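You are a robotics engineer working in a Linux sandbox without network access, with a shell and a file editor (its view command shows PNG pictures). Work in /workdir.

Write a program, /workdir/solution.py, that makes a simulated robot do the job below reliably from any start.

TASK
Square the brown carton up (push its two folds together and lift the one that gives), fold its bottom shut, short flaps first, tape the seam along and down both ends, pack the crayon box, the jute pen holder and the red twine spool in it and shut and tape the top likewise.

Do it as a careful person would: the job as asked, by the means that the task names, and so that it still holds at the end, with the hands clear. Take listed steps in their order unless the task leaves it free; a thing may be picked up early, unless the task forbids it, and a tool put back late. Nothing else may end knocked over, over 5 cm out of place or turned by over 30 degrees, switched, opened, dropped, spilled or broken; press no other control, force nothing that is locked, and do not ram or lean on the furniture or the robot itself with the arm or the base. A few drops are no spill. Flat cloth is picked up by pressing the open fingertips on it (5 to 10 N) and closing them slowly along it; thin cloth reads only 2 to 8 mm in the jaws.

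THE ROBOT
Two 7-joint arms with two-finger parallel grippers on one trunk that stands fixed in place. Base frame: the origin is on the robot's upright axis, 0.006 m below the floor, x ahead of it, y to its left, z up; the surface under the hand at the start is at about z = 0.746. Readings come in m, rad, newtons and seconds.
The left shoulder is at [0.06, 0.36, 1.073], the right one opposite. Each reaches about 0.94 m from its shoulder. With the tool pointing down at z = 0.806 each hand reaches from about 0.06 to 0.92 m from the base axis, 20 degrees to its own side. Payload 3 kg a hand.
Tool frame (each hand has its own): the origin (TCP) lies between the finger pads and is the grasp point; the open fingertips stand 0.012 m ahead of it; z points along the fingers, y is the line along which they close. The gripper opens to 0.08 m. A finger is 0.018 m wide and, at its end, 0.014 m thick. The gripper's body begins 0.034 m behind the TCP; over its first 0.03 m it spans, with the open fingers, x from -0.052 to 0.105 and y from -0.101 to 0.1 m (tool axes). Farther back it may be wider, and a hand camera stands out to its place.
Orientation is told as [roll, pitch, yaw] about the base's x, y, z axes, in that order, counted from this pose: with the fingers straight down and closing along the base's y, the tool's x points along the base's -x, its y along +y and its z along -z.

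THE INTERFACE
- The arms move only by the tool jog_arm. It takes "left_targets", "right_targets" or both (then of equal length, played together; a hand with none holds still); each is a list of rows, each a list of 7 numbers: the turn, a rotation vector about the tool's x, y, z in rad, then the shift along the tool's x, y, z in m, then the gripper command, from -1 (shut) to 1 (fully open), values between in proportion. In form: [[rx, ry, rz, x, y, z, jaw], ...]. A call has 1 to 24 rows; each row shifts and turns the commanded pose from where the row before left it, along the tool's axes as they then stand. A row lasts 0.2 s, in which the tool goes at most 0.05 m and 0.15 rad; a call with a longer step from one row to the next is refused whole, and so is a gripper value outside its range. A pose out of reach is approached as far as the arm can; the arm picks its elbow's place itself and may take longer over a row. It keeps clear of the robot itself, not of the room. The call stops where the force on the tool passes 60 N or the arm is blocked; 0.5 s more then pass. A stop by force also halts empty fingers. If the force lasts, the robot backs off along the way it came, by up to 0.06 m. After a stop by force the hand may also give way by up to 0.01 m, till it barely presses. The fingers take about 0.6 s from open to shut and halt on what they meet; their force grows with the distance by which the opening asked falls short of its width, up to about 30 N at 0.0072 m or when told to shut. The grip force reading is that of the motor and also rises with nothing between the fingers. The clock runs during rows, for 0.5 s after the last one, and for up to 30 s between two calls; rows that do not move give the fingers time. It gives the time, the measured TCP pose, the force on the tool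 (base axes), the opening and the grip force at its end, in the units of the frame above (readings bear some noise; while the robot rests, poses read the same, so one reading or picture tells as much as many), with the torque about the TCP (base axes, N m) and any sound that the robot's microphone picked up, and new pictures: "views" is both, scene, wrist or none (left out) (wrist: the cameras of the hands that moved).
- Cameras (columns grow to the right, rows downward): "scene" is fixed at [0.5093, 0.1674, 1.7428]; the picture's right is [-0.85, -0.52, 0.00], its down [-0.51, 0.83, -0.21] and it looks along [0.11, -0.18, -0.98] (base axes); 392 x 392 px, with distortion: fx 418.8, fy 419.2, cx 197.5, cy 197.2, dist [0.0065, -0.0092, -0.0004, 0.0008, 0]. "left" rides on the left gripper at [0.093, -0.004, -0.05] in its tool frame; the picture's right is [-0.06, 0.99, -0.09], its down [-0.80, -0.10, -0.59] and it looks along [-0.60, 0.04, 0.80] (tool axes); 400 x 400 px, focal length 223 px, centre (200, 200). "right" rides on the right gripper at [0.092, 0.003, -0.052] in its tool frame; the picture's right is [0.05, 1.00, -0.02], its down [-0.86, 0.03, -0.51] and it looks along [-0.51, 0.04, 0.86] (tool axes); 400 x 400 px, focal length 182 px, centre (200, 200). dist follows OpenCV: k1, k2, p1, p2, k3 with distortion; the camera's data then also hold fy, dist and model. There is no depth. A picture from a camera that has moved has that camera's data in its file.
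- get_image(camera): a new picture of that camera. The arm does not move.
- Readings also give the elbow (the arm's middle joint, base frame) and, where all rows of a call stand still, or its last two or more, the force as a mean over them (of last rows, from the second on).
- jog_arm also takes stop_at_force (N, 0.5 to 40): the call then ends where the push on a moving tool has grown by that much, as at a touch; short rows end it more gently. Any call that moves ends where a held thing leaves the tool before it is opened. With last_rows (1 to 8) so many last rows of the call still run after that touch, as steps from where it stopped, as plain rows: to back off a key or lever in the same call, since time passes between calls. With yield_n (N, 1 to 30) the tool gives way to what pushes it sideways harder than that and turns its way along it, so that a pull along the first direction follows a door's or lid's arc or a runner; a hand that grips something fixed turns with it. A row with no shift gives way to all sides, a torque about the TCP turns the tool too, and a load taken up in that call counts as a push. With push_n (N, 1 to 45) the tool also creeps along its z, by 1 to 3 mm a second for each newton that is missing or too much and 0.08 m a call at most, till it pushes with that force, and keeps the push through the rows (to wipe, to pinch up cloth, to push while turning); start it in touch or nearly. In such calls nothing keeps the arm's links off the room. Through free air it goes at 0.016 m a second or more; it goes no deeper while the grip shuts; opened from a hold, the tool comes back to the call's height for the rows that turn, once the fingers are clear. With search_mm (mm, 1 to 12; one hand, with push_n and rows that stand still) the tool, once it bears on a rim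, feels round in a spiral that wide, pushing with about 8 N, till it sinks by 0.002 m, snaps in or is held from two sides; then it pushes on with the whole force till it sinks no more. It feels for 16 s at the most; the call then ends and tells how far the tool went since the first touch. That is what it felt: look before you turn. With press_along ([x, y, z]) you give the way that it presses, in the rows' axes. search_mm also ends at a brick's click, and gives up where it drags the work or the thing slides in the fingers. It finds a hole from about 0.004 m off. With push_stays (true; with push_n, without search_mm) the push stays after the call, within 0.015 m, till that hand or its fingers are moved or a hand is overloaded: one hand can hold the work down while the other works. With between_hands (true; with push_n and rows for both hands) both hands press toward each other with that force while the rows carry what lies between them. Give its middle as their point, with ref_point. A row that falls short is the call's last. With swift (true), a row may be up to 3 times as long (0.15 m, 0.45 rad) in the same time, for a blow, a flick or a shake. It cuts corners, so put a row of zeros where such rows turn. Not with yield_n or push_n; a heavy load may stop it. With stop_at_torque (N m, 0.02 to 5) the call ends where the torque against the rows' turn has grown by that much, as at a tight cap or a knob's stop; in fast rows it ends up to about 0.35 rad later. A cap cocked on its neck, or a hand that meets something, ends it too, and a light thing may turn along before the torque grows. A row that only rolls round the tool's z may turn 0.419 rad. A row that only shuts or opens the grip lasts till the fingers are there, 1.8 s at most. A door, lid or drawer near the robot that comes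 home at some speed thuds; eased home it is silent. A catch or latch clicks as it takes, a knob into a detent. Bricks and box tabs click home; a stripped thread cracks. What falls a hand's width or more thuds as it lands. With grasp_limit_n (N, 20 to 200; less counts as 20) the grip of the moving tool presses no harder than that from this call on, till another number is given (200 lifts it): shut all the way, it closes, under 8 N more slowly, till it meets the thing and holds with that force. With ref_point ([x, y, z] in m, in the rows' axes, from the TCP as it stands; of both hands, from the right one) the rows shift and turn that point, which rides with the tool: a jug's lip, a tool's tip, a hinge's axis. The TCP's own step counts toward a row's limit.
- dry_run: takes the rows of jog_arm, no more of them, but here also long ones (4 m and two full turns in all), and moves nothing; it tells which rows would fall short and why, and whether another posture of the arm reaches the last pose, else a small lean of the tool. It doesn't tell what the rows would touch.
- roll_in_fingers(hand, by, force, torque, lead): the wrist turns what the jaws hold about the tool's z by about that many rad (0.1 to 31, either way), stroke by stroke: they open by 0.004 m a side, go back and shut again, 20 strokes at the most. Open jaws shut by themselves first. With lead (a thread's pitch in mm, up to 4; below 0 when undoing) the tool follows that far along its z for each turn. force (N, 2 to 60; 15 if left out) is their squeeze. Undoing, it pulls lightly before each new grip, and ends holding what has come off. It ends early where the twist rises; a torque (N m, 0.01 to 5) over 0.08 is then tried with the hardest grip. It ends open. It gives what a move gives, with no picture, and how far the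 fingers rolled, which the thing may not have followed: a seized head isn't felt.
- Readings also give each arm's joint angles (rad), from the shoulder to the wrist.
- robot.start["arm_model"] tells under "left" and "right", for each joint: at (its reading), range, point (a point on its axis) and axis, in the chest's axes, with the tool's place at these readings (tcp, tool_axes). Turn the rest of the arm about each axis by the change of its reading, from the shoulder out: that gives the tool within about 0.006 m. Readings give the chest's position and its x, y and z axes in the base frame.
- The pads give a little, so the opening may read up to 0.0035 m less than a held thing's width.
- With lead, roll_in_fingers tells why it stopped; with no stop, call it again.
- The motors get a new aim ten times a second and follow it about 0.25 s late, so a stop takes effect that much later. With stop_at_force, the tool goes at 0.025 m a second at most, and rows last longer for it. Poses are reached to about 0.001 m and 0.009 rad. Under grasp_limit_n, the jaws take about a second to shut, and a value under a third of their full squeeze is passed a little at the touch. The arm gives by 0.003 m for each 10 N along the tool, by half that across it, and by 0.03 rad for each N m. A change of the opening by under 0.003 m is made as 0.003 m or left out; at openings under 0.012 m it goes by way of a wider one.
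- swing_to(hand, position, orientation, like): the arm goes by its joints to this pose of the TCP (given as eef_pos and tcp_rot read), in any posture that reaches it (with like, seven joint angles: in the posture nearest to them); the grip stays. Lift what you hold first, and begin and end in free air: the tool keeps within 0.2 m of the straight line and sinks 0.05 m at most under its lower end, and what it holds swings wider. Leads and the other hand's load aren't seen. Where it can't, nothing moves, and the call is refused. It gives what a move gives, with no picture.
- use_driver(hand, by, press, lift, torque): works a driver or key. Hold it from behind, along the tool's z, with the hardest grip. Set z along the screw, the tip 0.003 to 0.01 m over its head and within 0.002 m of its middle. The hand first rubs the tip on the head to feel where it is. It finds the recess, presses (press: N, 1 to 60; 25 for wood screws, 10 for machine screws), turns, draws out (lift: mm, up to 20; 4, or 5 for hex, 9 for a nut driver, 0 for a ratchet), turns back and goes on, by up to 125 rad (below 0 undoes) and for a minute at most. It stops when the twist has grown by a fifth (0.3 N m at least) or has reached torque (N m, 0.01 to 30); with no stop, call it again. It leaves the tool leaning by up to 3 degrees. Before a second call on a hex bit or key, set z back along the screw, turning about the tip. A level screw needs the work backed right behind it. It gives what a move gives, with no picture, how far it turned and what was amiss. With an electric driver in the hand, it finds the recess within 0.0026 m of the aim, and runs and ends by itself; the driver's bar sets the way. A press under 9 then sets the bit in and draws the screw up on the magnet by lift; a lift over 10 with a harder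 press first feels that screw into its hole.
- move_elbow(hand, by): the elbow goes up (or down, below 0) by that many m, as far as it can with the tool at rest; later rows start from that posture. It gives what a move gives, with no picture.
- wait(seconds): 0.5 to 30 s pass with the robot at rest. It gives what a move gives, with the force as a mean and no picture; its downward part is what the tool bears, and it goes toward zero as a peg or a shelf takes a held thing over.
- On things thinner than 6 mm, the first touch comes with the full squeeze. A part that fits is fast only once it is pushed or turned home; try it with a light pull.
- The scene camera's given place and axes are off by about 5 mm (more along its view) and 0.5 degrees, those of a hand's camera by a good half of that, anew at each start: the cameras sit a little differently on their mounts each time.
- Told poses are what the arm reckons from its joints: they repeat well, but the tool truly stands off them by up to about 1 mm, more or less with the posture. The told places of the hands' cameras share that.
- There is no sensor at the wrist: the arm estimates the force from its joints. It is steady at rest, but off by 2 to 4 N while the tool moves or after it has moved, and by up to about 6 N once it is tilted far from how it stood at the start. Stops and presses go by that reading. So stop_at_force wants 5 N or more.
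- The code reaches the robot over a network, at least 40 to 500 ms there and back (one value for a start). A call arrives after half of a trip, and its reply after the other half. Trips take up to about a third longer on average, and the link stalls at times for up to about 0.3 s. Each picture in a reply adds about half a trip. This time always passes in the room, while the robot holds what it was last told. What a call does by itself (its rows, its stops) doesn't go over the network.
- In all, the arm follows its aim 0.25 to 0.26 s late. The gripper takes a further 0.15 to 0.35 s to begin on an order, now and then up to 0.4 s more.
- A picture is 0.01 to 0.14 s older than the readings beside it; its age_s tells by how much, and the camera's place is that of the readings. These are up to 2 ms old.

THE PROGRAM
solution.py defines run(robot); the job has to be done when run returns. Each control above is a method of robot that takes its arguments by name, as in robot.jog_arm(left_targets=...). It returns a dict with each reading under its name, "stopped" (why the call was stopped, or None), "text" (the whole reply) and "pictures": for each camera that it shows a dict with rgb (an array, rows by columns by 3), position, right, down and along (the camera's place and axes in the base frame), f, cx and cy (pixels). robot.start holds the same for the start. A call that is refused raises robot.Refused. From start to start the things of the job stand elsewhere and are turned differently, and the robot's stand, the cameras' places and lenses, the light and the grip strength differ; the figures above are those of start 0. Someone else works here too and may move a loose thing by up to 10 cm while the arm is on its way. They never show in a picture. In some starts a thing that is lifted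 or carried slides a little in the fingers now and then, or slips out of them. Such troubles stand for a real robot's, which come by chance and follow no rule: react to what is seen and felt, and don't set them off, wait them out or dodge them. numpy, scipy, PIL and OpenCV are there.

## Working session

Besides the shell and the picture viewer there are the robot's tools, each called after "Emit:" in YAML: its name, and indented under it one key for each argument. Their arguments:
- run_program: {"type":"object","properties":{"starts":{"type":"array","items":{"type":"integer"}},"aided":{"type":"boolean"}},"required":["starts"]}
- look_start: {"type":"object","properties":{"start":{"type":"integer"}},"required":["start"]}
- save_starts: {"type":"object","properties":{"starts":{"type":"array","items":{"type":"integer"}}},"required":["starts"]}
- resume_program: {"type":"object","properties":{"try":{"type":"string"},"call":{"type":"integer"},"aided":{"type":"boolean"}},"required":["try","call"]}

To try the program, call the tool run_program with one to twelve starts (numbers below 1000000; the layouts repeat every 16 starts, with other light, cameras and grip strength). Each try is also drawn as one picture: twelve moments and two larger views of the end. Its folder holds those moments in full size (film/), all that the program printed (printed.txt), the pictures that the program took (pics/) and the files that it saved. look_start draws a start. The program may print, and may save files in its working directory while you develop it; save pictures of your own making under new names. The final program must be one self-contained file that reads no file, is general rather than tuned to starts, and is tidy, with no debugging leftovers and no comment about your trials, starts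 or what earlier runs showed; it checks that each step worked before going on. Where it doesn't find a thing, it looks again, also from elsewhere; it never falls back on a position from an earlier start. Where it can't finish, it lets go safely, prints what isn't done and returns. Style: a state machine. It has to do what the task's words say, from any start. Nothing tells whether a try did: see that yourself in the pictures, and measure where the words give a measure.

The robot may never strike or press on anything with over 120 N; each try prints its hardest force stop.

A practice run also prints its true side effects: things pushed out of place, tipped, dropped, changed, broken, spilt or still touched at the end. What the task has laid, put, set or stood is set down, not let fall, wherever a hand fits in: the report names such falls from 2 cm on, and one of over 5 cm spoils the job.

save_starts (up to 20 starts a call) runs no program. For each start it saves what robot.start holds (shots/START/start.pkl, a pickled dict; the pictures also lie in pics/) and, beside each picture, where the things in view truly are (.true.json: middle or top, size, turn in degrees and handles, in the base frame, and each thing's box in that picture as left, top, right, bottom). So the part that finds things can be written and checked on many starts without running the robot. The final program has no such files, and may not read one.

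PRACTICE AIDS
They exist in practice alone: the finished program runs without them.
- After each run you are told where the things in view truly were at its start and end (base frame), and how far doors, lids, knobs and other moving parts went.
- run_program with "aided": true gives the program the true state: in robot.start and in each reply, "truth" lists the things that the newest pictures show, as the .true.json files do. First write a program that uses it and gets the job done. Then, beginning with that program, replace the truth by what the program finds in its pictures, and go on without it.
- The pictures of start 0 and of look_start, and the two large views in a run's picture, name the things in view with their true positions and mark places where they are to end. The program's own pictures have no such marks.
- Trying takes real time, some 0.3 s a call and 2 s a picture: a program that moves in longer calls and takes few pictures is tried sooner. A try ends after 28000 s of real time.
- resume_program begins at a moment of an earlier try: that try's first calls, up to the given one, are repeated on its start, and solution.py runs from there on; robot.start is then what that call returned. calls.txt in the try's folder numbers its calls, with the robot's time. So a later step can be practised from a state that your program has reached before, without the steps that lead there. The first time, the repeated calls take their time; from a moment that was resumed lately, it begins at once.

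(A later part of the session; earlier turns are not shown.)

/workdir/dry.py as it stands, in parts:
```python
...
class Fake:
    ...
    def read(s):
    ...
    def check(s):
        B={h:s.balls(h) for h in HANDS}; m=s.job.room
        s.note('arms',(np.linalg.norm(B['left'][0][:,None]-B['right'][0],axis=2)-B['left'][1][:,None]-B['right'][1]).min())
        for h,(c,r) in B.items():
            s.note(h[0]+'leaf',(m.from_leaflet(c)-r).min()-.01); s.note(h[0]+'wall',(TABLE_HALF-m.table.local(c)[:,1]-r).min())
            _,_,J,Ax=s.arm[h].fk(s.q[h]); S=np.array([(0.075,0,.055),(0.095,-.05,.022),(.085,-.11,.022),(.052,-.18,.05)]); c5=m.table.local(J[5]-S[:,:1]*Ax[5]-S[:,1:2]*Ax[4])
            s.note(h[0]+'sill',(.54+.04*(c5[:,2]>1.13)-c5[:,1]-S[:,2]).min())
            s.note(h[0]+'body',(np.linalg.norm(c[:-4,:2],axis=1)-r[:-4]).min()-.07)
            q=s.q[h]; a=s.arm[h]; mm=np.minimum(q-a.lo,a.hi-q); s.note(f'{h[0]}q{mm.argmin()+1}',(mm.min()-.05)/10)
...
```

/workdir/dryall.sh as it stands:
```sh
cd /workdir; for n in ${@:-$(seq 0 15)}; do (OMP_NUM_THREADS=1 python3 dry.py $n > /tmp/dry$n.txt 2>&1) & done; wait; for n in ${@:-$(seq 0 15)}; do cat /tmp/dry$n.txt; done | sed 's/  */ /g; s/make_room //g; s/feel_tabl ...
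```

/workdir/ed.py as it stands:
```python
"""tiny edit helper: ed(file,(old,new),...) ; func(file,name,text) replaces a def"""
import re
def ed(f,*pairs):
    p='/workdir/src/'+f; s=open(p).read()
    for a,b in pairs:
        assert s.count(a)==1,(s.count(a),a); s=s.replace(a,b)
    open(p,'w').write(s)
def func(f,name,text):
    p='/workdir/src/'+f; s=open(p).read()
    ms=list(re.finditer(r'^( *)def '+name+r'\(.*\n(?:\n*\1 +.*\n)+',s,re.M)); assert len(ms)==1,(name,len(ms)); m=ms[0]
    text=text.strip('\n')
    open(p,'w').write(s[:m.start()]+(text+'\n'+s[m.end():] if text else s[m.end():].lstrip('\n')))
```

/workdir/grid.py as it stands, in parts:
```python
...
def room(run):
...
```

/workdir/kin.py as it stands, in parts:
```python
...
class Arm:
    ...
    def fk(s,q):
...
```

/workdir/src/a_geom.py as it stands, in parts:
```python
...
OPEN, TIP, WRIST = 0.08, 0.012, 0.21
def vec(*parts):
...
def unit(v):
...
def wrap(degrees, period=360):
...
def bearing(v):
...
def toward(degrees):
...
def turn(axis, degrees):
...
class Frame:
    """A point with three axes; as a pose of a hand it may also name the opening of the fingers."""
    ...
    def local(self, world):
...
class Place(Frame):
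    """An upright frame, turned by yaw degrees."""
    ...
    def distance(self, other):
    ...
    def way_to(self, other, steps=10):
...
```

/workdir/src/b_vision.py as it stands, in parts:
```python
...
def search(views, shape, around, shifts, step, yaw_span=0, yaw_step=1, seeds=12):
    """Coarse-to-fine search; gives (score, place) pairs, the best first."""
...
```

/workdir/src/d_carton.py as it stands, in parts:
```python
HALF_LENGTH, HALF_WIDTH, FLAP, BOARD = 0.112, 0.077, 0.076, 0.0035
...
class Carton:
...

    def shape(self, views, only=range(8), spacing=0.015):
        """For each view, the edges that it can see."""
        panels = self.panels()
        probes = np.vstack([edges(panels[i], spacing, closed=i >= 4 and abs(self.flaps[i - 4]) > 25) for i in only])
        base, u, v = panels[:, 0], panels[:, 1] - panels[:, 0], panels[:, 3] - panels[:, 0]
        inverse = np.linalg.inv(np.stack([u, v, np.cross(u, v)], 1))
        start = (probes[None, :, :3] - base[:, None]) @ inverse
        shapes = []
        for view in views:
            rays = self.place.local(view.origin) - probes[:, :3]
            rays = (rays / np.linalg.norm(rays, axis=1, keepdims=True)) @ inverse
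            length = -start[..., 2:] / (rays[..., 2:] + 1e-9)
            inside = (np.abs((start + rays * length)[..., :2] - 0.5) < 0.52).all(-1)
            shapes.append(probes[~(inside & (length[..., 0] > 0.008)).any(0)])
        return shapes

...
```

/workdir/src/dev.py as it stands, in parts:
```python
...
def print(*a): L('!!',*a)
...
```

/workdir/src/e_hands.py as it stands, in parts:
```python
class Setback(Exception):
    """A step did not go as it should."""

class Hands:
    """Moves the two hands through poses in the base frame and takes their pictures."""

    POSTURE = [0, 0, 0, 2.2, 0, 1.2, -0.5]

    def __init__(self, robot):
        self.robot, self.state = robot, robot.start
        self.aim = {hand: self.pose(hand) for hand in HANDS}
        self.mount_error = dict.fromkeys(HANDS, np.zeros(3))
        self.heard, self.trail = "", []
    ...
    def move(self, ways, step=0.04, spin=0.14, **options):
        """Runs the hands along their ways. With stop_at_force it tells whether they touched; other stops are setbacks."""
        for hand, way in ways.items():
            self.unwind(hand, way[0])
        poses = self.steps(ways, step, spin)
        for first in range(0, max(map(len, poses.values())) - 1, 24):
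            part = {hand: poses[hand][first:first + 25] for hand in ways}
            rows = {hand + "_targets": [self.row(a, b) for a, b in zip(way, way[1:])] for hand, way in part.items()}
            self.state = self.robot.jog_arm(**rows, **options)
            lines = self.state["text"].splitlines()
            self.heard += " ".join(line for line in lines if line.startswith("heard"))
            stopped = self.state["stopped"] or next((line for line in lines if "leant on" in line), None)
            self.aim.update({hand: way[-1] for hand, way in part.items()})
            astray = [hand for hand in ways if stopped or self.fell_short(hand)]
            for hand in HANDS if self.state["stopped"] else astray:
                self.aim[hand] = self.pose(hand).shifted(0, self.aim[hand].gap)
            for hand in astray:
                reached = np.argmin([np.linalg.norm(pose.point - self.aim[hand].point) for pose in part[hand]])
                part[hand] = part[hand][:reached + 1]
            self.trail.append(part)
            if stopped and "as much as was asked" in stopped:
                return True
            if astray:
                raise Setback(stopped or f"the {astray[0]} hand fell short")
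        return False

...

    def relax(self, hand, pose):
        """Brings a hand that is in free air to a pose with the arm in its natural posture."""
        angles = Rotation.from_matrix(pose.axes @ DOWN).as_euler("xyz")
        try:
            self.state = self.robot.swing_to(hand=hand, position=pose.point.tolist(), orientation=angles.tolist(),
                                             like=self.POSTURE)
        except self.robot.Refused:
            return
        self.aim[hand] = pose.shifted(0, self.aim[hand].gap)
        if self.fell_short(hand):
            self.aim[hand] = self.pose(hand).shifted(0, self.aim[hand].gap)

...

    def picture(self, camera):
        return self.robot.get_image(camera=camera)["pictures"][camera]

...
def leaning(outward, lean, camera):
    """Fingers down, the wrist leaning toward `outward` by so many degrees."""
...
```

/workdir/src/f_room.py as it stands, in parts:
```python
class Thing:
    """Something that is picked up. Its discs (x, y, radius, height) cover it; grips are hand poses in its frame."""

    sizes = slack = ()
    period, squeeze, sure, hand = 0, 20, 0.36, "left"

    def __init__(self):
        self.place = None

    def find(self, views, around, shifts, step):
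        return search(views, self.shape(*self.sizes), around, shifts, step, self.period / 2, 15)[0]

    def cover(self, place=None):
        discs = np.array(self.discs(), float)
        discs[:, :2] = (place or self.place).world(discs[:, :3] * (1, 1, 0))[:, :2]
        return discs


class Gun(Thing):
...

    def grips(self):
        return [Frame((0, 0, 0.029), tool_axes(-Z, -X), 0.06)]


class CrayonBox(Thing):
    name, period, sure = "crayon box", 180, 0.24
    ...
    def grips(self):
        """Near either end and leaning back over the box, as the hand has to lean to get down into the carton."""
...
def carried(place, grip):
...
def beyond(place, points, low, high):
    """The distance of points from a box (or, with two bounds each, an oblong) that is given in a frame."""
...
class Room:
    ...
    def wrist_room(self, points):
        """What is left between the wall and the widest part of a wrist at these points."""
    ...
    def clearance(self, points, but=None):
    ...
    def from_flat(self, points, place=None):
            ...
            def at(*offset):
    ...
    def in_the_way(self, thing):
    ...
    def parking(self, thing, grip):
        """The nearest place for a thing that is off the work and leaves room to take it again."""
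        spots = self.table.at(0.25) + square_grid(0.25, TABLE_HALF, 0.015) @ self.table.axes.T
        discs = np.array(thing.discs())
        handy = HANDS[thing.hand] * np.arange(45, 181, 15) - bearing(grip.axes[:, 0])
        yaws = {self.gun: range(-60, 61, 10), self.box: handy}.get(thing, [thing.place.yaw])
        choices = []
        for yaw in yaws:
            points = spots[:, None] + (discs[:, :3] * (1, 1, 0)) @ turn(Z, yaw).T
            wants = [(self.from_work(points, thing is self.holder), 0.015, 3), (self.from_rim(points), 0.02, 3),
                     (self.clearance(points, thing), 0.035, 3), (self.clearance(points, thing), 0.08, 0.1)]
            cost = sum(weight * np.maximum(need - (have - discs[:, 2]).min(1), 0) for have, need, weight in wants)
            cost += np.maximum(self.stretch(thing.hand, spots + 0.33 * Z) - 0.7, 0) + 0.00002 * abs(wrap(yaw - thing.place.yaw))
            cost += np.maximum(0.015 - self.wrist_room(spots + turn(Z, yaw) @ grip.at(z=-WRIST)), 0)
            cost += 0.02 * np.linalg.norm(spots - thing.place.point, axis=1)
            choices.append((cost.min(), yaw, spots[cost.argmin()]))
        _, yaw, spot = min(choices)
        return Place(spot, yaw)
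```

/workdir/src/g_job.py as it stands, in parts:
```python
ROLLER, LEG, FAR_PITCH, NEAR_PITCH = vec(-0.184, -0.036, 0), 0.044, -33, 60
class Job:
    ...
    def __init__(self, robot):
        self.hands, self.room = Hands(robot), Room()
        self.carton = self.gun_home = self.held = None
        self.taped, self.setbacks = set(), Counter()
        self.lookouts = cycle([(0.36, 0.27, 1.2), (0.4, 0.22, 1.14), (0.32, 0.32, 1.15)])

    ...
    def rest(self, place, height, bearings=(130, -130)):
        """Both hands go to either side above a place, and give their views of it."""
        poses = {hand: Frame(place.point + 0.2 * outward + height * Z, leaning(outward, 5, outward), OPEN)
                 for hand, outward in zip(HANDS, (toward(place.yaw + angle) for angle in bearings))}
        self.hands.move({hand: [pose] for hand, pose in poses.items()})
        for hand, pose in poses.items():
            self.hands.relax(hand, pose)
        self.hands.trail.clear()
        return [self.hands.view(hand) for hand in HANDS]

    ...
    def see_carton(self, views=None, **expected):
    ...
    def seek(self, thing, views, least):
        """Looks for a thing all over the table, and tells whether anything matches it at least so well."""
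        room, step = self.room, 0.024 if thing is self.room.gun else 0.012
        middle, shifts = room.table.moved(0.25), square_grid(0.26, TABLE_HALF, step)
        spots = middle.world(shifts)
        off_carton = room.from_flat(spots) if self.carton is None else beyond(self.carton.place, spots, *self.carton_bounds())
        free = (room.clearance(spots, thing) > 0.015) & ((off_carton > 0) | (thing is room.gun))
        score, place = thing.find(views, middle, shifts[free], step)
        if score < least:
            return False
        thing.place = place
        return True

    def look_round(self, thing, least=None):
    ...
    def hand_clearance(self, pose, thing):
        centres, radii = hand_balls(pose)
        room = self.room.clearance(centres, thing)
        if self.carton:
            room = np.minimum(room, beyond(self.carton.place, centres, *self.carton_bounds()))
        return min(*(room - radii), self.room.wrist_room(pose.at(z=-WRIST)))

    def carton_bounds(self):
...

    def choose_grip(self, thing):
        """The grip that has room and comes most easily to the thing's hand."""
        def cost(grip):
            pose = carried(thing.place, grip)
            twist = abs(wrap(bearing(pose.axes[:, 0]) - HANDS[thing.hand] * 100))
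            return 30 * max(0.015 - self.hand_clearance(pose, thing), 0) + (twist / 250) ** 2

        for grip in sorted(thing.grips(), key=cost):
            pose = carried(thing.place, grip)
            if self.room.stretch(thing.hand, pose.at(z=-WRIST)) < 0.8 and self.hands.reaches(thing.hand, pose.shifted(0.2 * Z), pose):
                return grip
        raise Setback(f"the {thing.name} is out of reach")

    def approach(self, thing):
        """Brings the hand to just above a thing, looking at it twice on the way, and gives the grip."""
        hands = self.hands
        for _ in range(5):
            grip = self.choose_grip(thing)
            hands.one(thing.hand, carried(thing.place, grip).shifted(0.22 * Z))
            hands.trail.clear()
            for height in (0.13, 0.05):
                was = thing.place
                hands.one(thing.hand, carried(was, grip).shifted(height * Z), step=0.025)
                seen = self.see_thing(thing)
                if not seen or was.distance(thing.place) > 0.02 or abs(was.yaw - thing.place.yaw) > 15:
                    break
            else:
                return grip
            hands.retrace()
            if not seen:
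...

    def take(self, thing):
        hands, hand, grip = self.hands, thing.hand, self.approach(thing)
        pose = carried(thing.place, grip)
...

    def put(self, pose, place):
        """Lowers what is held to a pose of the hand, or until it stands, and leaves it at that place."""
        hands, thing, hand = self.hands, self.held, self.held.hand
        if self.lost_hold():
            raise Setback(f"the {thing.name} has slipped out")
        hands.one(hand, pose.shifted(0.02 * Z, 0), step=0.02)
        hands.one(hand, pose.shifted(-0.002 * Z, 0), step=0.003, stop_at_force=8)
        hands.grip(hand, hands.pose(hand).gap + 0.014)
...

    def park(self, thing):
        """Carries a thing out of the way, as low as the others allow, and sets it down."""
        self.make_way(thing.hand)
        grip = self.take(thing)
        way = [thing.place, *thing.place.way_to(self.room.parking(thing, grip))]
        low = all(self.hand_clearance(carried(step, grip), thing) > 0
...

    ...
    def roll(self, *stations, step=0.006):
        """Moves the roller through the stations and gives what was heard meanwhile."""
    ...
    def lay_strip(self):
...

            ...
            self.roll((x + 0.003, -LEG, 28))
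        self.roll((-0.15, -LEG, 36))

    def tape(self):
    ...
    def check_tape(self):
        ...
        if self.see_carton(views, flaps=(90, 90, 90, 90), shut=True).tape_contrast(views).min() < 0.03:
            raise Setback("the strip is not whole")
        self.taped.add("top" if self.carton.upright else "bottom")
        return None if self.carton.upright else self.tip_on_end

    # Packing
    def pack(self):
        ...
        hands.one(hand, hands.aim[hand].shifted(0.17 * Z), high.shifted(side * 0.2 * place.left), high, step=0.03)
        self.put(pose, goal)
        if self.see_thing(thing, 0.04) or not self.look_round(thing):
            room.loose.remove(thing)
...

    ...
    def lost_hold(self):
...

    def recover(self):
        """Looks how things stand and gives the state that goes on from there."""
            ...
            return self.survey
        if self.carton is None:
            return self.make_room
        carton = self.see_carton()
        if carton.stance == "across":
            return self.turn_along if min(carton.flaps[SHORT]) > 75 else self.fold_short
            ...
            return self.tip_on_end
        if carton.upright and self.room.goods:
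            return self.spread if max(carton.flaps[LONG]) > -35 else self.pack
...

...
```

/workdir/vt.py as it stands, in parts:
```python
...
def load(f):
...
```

```bash
cd /workdir; cat > t.py <<'E'
import re,pickle,numpy as np,glob,sys
from kin import Arm
exec(open('src/a_geom.py').read())
np.set_printoptions(precision=3,suppress=True,linewidth=170)
st=pickle.load(open('shots/0/start.pkl','rb')); A=Arm(st,'left')
for run in sorted(glob.glob('runs/070*')):
  state=None;n=None
  for l in open(f'{run}/log.txt'):
    w=l.split()
    if w[0]=='==': state=w[2]
    if 'fitted' in l and 'along' in l: p,y=w[5].split('/'); C=Place(np.array(eval(p))/1000,float(y))
    if state=='pack' and w[1].startswith('put'): n=int(w[0])+1; break
  if not n: continue
  for l in open(f'{run}/joints.txt'):
    if int(l.split()[0])!=n: continue
    q=eval(re.search(r'\[.*?\]',l).group()); p,R,J,Ax=A.fk(q)
    sh=vec(.06,.36,1.073); side=unit(np.cross(Z,J[5]-sh))@(J[3]-sh)
    print(run[-7:],np.array(q),'J5',C.local(J[5]),'ax',Ax[5]@C.axes,'elbow out %.3f'%side)
E
python3 t.py; python3 pv.py 070_start25 159,160,180 1.2 2>&1 | tail -3; ls runs/070_start25/p1[5-9]*; grep -n "^  43 " runs/070_start24/log.txt; grep "^4[23] " runs/070_start24/joints.txt; grep "^  153" runs/070_start25/log.txt | cut -c150-
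```

```text
start17 [ 0.723  0.672 -0.038  1.824 -0.384  0.956 -0.637] J5 [-0.052  0.006  0.264] ax [0.802 0.543 0.247] elbow out -0.005
start19 [ 0.646  0.73  -0.009  1.756 -0.466  0.929 -0.737] J5 [-0.058  0.     0.262] ax [0.742 0.609 0.279] elbow out -0.001
start20 [ 0.529  0.794  0.166  1.66  -0.59   1.004 -0.665] J5 [-0.054  0.004  0.265] ax [0.789 0.559 0.256] elbow out 0.024
start21 [ 0.628  0.66   0.066  1.862 -0.527  0.916 -0.663] J5 [-0.054  0.004  0.265] ax [0.788 0.559 0.257] elbow out 0.009
start22 [ 0.876  0.627 -0.171  1.983 -0.344  0.822 -0.691] J5 [-0.056  0.004  0.263] ax [0.771 0.579 0.266] elbow out -0.025
start23 [ 0.808  0.641 -0.08   1.934 -0.426  0.846 -0.696] J5 [-0.056  0.003  0.262] ax [0.769 0.582 0.266] elbow out -0.011
start28 [ 0.808  0.827 -0.239  1.606 -0.316  0.866 -1.068] J5 [-0.076 -0.021  0.256] ax [0.477 0.798 0.368] elbow out -0.034
start30 [ 0.756  0.623 -0.073  1.943 -0.38   0.881 -0.634] J5 [-0.051  0.007  0.266] ax [0.808 0.537 0.242] elbow out -0.010
    s,cam,p,t,T=pickle.load(open(f'{d}/p{int(c):03d}.pkl','rb')); ims.append(np.ascontiguousarray(np.uint8(p['rgb'])[...,::-1])); ls.append(f'{c} {s} {cam}')
                            ~~~~^^^^^^^^^^^^^^^^^^^^^^^^^^^^^^^
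FileNotFoundError: [Errno 2] No such file or directory: '/workdir/runs/070_start25/p180.pkl'
runs/070_start25/p159.pkl
runs/070_start25/p160.pkl
runs/070_start25/p168.pkl
runs/070_start25/p169.pkl
runs/070_start25/p174.pkl
runs/070_start25/p177.pkl
runs/070_start25/p178.pkl
runs/070_start25/p179.pkl
runs/070_start25/p183.pkl
runs/070_start25/p186.pkl
runs/070_start25/p187.pkl
runs/070_start25/p188.pkl
runs/070_start25/p192.pkl
runs/070_start25/p195.pkl
runs/070_start25/p196.pkl
runs/070_start25/p197.pkl
48:  43 rest:781 | l 357,114,1067 e=-19,425,35 r=52 F=-2,0,2 g=80 | r 241,-613,979 e=-25,-16,-52 r=58 F=0,2,-1 g=80   
42 [0.56, -0.829, -0.229, 2.749, -0.18, 1.215, 0.468] [-0.082, 0.471, 1.3459] [-1.974, -0.627, 0.873, 2.721, -2.456, -0.497, -0.188] [0.1741, -0.254, 1.3599]
43 [0.803, -0.513, -0.103, 2.594, -0.066, 1.038, 0.421] [0.0082, 0.4258, 1.3891] [-1.85, -0.449, 0.88, 2.583, -2.855, -0.565, 0.527] [0.1461, -0.2908, 1.3809]
,146,870/-173/t90 wall:486,-7,870/0 gun:669,-88,791/167/t90
```

```bash
cd /workdir && python3 pv.py 070_start25 177,179,160 1.25; grep "^3[5-9] \|^4[01] " runs/070_start24/joints.txt | cut -d']' -f3-
```

```text
 [0.059, 0.955, 0.459, 1.499, -0.934, 1.115, -0.726] [0.358, -0.3061, 1.195]
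 [0.059, 0.955, 0.459, 1.499, -0.934, 1.115, -0.726] [0.358, -0.3061, 1.195]
 [-0.606, 0.161, 0.105, 2.808, -1.817, 0.394, -0.401] [0.173, -0.4281, 1.3722]
 [-0.887, 0.168, -0.126, 2.784, -2.463, 0.279, -0.237] [0.1358, -0.4699, 1.3711]
 [-0.887, 0.171, -0.126, 2.78, -2.463, 0.279, -0.237] [0.137, -0.4709, 1.3713]
 [-0.895, 0.246, -0.091, 2.754, -2.524, 0.321, -0.147] [0.152, -0.4871, 1.36]
 [-0.895, 0.248, -0.093, 2.752, -2.522, 0.319, -0.148] [0.1519, -0.487, 1.359]
```

View /workdir/v/a.png

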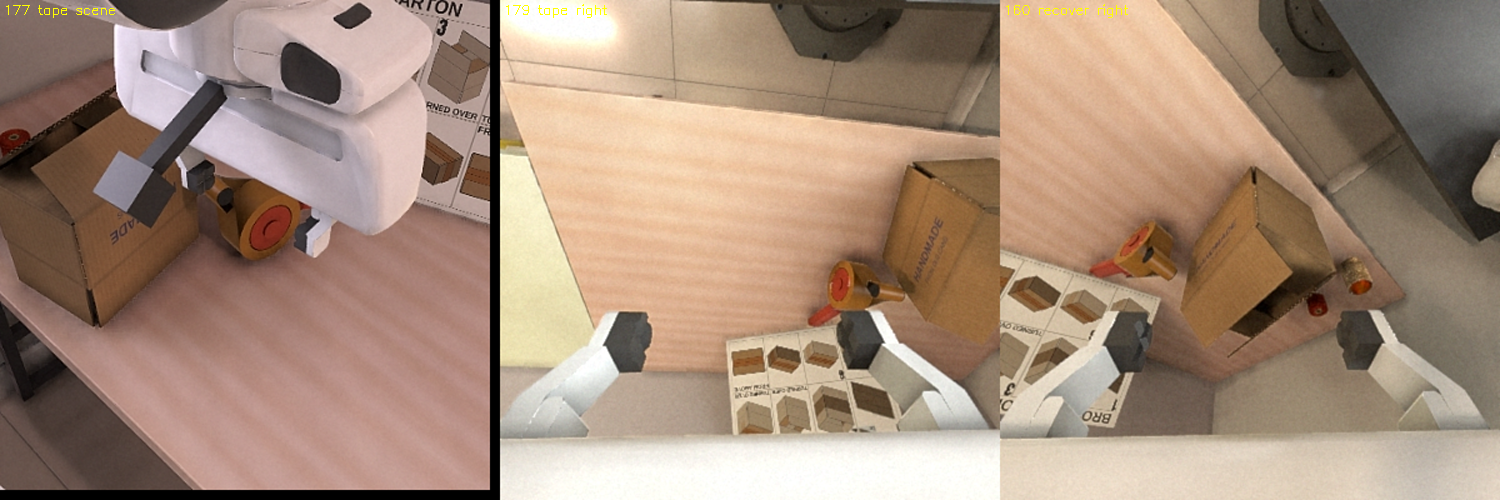

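```bash
cd /workdir && awk '$1>=236 && $1<=253' runs/070_start28/joints.txt | cut -d']' -f1,2; awk '$1>=60 && $1<=100' runs/070_start25/joints.txt | cut -d']' -f1,2 | tail -14;  awk '$1>=100 && $1<=112' runs/070_start25/joints.txt | cut -d']' -f1,2; grep "==" runs/070_start25/log.txt | head -12 | cut -c1-30
```

```text
236 [0.232, 0.398, 0.126, 1.728, 0.255, 1.035, -1.71] [0.2499, 0.3042, 1.3331
237 [0.255, -0.096, 0.049, 2.168, 0.087, 1.018, -0.976] [0.1091, 0.343, 1.3951
238 [0.429, -0.094, -0.12, 2.166, 0.068, 1.016, -0.96] [0.1111, 0.348, 1.395
239 [0.428, -0.094, -0.119, 2.166, 0.068, 1.016, -0.96] [0.1111, 0.348, 1.395
242 [0.428, -0.094, -0.119, 2.166, 0.068, 1.016, -0.96] [0.111, 0.347, 1.395
244 [0.183, 0.555, -0.229, 1.541, -0.037, 0.974, -2.086] [0.2939, 0.3359, 1.2991
245 [0.164, 0.67, -0.204, 1.595, -0.037, 0.803, -2.061] [0.3191, 0.3341, 1.2709
247 [0.141, 0.805, -0.173, 1.59, -0.04, 0.663, -2.063] [0.3429, 0.3341, 1.234
249 [0.148, 0.906, -0.187, 1.557, -0.009, 0.599, -2.061] [0.3583, 0.3309, 1.204
250 [0.148, 0.906, -0.187, 1.559, -0.009, 0.599, -2.059] [0.3583, 0.3309, 1.204
251 [0.824, 0.56, -0.244, 1.613, -0.325, 1.117, -1.155] [0.2349, 0.2, 1.2979
252 [0.815, 0.791, -0.244, 1.62, -0.314, 0.894, -1.082] [0.267, 0.1691, 1.2379
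253 [0.808, 0.827, -0.239, 1.606, -0.316, 0.866, -1.068] [0.272, 0.166, 1.2279
85 [0.517, 0.459, -0.073, 2.48, 0.154, 0.208, -1.368] [0.2491, 0.26, 1.3199
86 [-0.265, 0.541, 0.6, 2.501, 0.475, 0.134, -1.878] [0.2859, 0.3729, 1.309
87 [-0.335, 0.562, 0.641, 2.505, 0.482, 0.134, -1.925] [0.2879, 0.387, 1.305
88 [-0.67, -0.253, 0.611, 2.473, 0.614, 1.044, -2.11] [0.0789, 0.314, 1.396
89 [-0.668, -0.253, 0.609, 2.473, 0.614, 1.045, -2.112] [0.0789, 0.314, 1.396
90 [-0.668, -0.253, 0.609, 2.473, 0.614, 1.045, -2.112] [0.0789, 0.314, 1.396
91 [-0.503, -1.082, 0.702, 2.538, 0.682, 1.52, -1.098] [-0.133, 0.193, 1.277
92 [0.471, -0.763, 0.023, 2.588, 0.056, 1.241, -0.497] [-0.082, 0.43, 1.3591
93 [0.469, -0.763, 0.023, 2.588, 0.058, 1.239, -0.499] [-0.082, 0.43, 1.3591
96 [0.318, -0.112, -0.204, 2.492, 1.03, 1.072, -0.67] [0.108, 0.3621, 1.396
97 [0.316, -0.115, -0.202, 2.496, 1.03, 1.07, -0.67] [0.1069, 0.3621, 1.3961
98 [0.209, 0.272, -0.255, 2.419, 1.471, 1.698, -1.122] [0.223, 0.3468, 1.356
99 [0.211, 0.272, -0.255, 2.419, 1.471, 1.696, -1.122] [0.222, 0.3468, 1.3562
100 [0.209, 0.592, -0.243, 2.3, 1.504, 1.726, -1.323] [0.301, 0.3291, 1.291
100 [0.209, 0.592, -0.243, 2.3, 1.504, 1.726, -1.323] [0.301, 0.3291, 1.291
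101 [0.234, 0.579, -0.211, 2.313, 1.552, 1.689, -1.319] [0.2979, 0.3213, 1.293
102 [0.222, 0.522, -0.223, 2.258, 1.534, 1.698, 0.36] [0.286, 0.3281, 1.307
103 [0.211, 0.581, -0.216, 2.217, 1.536, 1.703, 0.342] [0.299, 0.3268, 1.293
104 [0.175, 0.616, -0.232, 2.194, 1.499, 1.735, 0.326] [0.3078, 0.335, 1.2848
105 [0.201, 0.225, -0.288, 2.316, 1.447, 1.724, 0.592] [0.209, 0.3538, 1.363
106 [0.457, -0.768, 0.028, 2.594, 0.061, 1.236, -0.522] [-0.0849, 0.4288, 1.358
107 [0.457, -0.77, 0.024, 2.595, 0.059, 1.236, -0.524] [-0.085, 0.4291, 1.357
108 [0.457, -0.77, 0.026, 2.595, 0.059, 1.236, -0.524] [-0.085, 0.4291, 1.357
111 [0.527, -0.087, -0.356, 2.529, 0.93, 0.873, -0.977] [0.1169, 0.3601, 1.3941
112 [0.602, -0.042, -0.258, 2.513, 0.946, 0.745, -0.871] [0.1271, 0.34, 1.3917
== 0 survey t=0 LW=2 carton:49
== 9 feel_table t=10 LW=2
== 13 make_room t=28 LW=2
== 27 make_room t=55 LW=2
== 41 make_room t=80 LW=2
== 55 make_room t=104 LW=2
== 69 make_room t=128 LW=2
== 69 slide t=128 LW=2
== 77 slide t=143 LW=2
== 82 square t=148 LW=2
== 90 stand_up t=176 LW=73
== 110 fold_short t=215 FT=1 L
```

```bash
cd /workdir
cat > t2.py <<'E'
from ed import *
ed('e_hands.py',
('''class Hands:
''','''class Shortfall(Setback):
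    """A hand did not get to its pose, though it met nothing."""


class Hands:
'''),
('''            if astray:
                raise Setback(stopped or f"the {astray[0]} hand fell short")
''','''            if astray:
                raise Setback(stopped) if stopped else Shortfall(f"the {astray[0]} hand fell short")
'''),
('''    def relax(self, hand, pose):
        """Brings a hand that is in free air to a pose with the arm in its natural posture."""''',
'''    def relax(self, hand, pose, posture=POSTURE):
        """Brings a hand that is in free air to a pose, with the arm as near as it gets to a posture."""'''),
("like=self.POSTURE)","like=list(map(float, posture)))"),
('''    def picture(self''','''    def swing_elbow_out(self, hand, roll):
        """Rolls the upper arm outward to this angle (rad), in short swings so that the hand hardly moves."""
        for _ in range(4):
            joints = np.array(self.state[hand + "_joint angles"])
            if joints[2] < roll - 0.1:
                self.relax(hand, self.aim[hand], joints + min(roll - joints[2], 0.35) * vec(-0.8, 0, 1, 0, -0.5, 0, 0))

    def picture(self'''))
ed('f_room.py',
('''    def grips(self):
        return [Frame((0, 0, 0.029)''','''    def grips(self):
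        return [Frame((0, 0, 0.029)'''),
('''    def grips(self):
        """Near either end and leaning back over the box, as the hand has to lean to get down into the carton."""
        return [Frame((end * 0.033, 0, self.sizes[2]), leaning(-end * X, 10, end * X), self.width + 0.022)
                for end in (1, -1)]
''','''    def grips(self, leans=LEANS, off_middle=0.0, depth=0.004):
        return [Frame((end * off_middle, 0, self.sizes[2] - depth), leaning(-end * X, lean, end * X), self.width + 0.022)
                for end in (1, -1) for lean in leans]

    def packing_grips(self):
        """Near either end and leaning back over the box, as the hand has to lean to get down into the carton."""
        return self.grips([10], 0.033, 0)
'''),
('''    def grips(self):
        return [Frame((0, 0, self.sizes[1] - 0.01), leaning(-toward(yaw), self.lean, toward(yaw)),
                      min(self.width + 0.022, OPEN)) for yaw in range(0, 360, 15)]
''','''    def grips(self, leans=LEANS):
        return [Frame((0, 0, self.sizes[1] - 0.01), leaning(-toward(yaw), lean, toward(yaw)), min(self.width + 0.022, OPEN))
                for yaw in range(0, 360, 15) for lean in leans]

    def packing_grips(self):
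        return self.grips([self.lean])
'''),
("class Thing:","LEANS = (0, 25, 45)\n\n\nclass Thing:"),
('''            cost += np.maximum(self.stretch(thing.hand, spots + 0.33 * Z) - 0.7, 0) + 0.00002 * abs(wrap(yaw - thing.place.yaw))
            cost += np.maximum(0.015 - self.wrist_room(spots + turn(Z, yaw) @ grip.at(z=-WRIST)), 0)
            cost += 0.02 * np.linalg.norm(spots - thing.place.point, axis=1)
''','''            wrists = spots + turn(Z, yaw) @ grip.at(z=-WRIST)
            stretch = self.stretch(thing.hand, wrists + 0.09 * Z)
            cost += np.maximum([stretch - 0.7, 0.33 - stretch, 0.015 - self.wrist_room(wrists)], 0).sum(0)
            cost += 0.02 * np.linalg.norm(spots - thing.place.point, axis=1) + 0.00002 * abs(wrap(yaw - thing.place.yaw))
'''))
ed('d_carton.py',
('''    def shape(self, views''','''    def distance(self, points):
        """How far points are from the nearest wall or flap."""
        panels = self.panels()
        offsets = self.place.local(points)[..., None, :] - panels[:, 0]
        for side in (panels[:, 1] - panels[:, 0], panels[:, 3] - panels[:, 0]):
            offsets -= side * np.clip((offsets * side).sum(-1) / (side * side).sum(-1), 0, 1)[..., None]
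        return np.linalg.norm(offsets, axis=-1).min(-1)

    def shape(self, views'''))
func('g_job.py','carton_bounds','')
ed('g_job.py',
('''        self.hands.move({hand: [pose] for hand, pose in poses.items()})
''','''        with suppress(Shortfall):
            self.hands.move({hand: [pose] for hand, pose in poses.items()})
'''),
('''        off_carton = room.from_flat(spots) if self.carton is None else beyond(self.carton.place, spots, *self.carton_bounds())
        free = (room.clearance(spots, thing) > 0.015) & ((off_carton > 0) | (thing is room.gun))
''','''        free = room.clearance(spots, thing) > 0.015
        if thing.place is None and thing is not room.gun:
            free &= room.from_flat(spots) > 0
'''),
("beyond(self.carton.place, centres, *self.carton_bounds())","self.carton.distance(centres)"),
("def choose_grip(self, thing):","def choose_grip(self, thing, grips):"),
("+ (twist / 250) ** 2\n","+ (twist / 250) ** 2 + grip.axes[2, 2]\n"),
("sorted(thing.grips(), key=cost)","sorted(grips, key=cost)"),
('''    def approach(self, thing):
        """Brings the hand to just above a thing, looking at it twice on the way, and gives the grip."""''','''    def approach(self, thing, grips):
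        """Brings the hand to just above a thing, looking at it twice on the way, and gives the grip out of grips()."""'''),
("self.choose_grip(thing)","self.choose_grip(thing, grips())"),
('''    def take(self, thing):
        hands, hand, grip = self.hands, thing.hand, self.approach(thing)''','''    def take(self, thing, grips=None):
        hands, hand, grip = self.hands, thing.hand, self.approach(thing, grips or thing.grips)'''),
('''        grip = self.take(thing)
        y, z =''','''        grip = self.take(thing, thing.packing_grips)
        y, z ='''),
('''        self.put(pose, goal)
''','''        slant = side * (place.yaw - bearing(place.point - room.SHOULDERS[hand]))
        hands.swing_elbow_out(hand, (27 - slant) / 25)  # keeps the forearm off the near short flap
        self.put(pose, goal)
'''),
('''    def park(self, thing):
        """Carries a thing out of the way, as low as the others allow, and sets it down."""''','''    def park(self, thing, place=None):
        """Carries a thing out of the way, or to a place, as low as the others allow, and sets it down."""'''),
("way_to(self.room.parking(thing, grip))","way_to(place or self.room.parking(thing, grip))"),
('''        self.roll((-0.15, -LEG, 36))
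''','''        self.carton.shut = True
        self.roll((-0.15, -LEG, 36))
'''),
('''            raise Setback("the strip is not whole")''','''            self.carton.shut = False
            raise Setback("the strip is not whole")'''),
('''        return None if self.carton.upright else self.tip_on_end
''','''        return self.tidy_up if self.carton.upright else self.tip_on_end

    def tidy_up(self):
        gun = self.room.gun
        if gun.place.distance(self.gun_home) > 0.025 or abs(wrap(gun.place.yaw - self.gun_home.yaw)) > 12:
            self.park(gun, self.gun_home)
'''),
('''        if self.lost_hold():
            self.hands.trail.clear()
''','''        if self.lost_hold():
            self.dropped = self.held
            self.hands.trail.clear()
'''),
("self.carton = self.gun_home = self.held = None","self.carton = self.gun_home = self.held = self.dropped = None"),
('''        if self.carton is None:
            return self.make_room
        carton = self.see_carton()
''','''        carton = self.carton and self.see_carton()
        if self.dropped:
            return self.retrieve
        if carton is None:
            return self.make_room
'''),
('''        if carton.upright and self.room.goods:''','''        if carton.shut:
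            return self.check_tape
        if carton.upright and self.room.goods:'''),
('''    def recover(self):''','''    def retrieve(self):
        """Finds what has slipped out of the fingers, and takes it out of the way if it lies there."""
        thing = self.dropped
        if not self.look_round(thing, thing.sure / 2):
            raise Setback(f"the {thing.name} is not to be seen")
        if self.room.in_the_way(thing):
            self.park(thing)
        self.dropped = None
        return self.recover

    def recover(self):'''))
E
python3 t2.py && sed -i 's/c5=m.table.local(J\[5\]-S\[:,:1\]\*Ax\[5\]/c5=m.table.local(J[5]-S[:,:1]*Ax[5]/' dry.py && bash dryall.sh 0 2 8 12 13 && python3 build.py
```

```text
# 0 work [554 -5 746]/-2; gun[ 549 -401 746]/-30; holder[694 387 746]/-3; spool[557 349 746]/-3; box[746 219 746]/-75;
# 2 work [544 0 734]/-4; holder[471 270 734]/-5; spool[614 347 734]/-5; box[739 245 734]/-15;
# 8 work [ 539 -280 730]/4; holder[ 735 -230 730]/-39; rsill=-20@approach:5 spool[ 451 -752 730]/-39; slide lwall=-1@stand_back:3; stand_up lsill=-26@roll_over:29; tip_on_end lsill=-15@roll_over:23; tape rleaf=-16@lay_strip:7;
# 12 work [629 0 738]/-18; box[756 354 738]/-120;
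# 13 work [600 -20 742]/-12; holder[577 338 742]/-5; spool[713 341 742]/-5;
```

```bash
cd /workdir && cat > t2.py <<'E'
from ed import *
ed('g_job.py',
('''            pose = carried(thing.place, grip)
            if self.room.stretch''','''            pose = carried(thing.place, grip)
            if self.hand_clearance(pose, thing) < -0.015:
                break
            if self.room.stretch'''),
('''        if self.room.in_the_way(thing):
            self.park(thing)
        self.dropped''','''        if thing in self.room.goods and self.carton and self.carton.holds(thing.place.point):
            self.room.loose.remove(thing)
        elif self.room.in_the_way(thing):
            self.park(thing)
        self.dropped'''))
ed('d_carton.py',('''    def shape(self, views''','''    def holds(self, point):
        return self.upright and (np.abs(self.place.local(point)[:2]) < (HALF_LENGTH, HALF_WIDTH)).all()

    def shape(self, views'''))
E
python3 t2.py && python3 build.py
```

```text
(no output)
```

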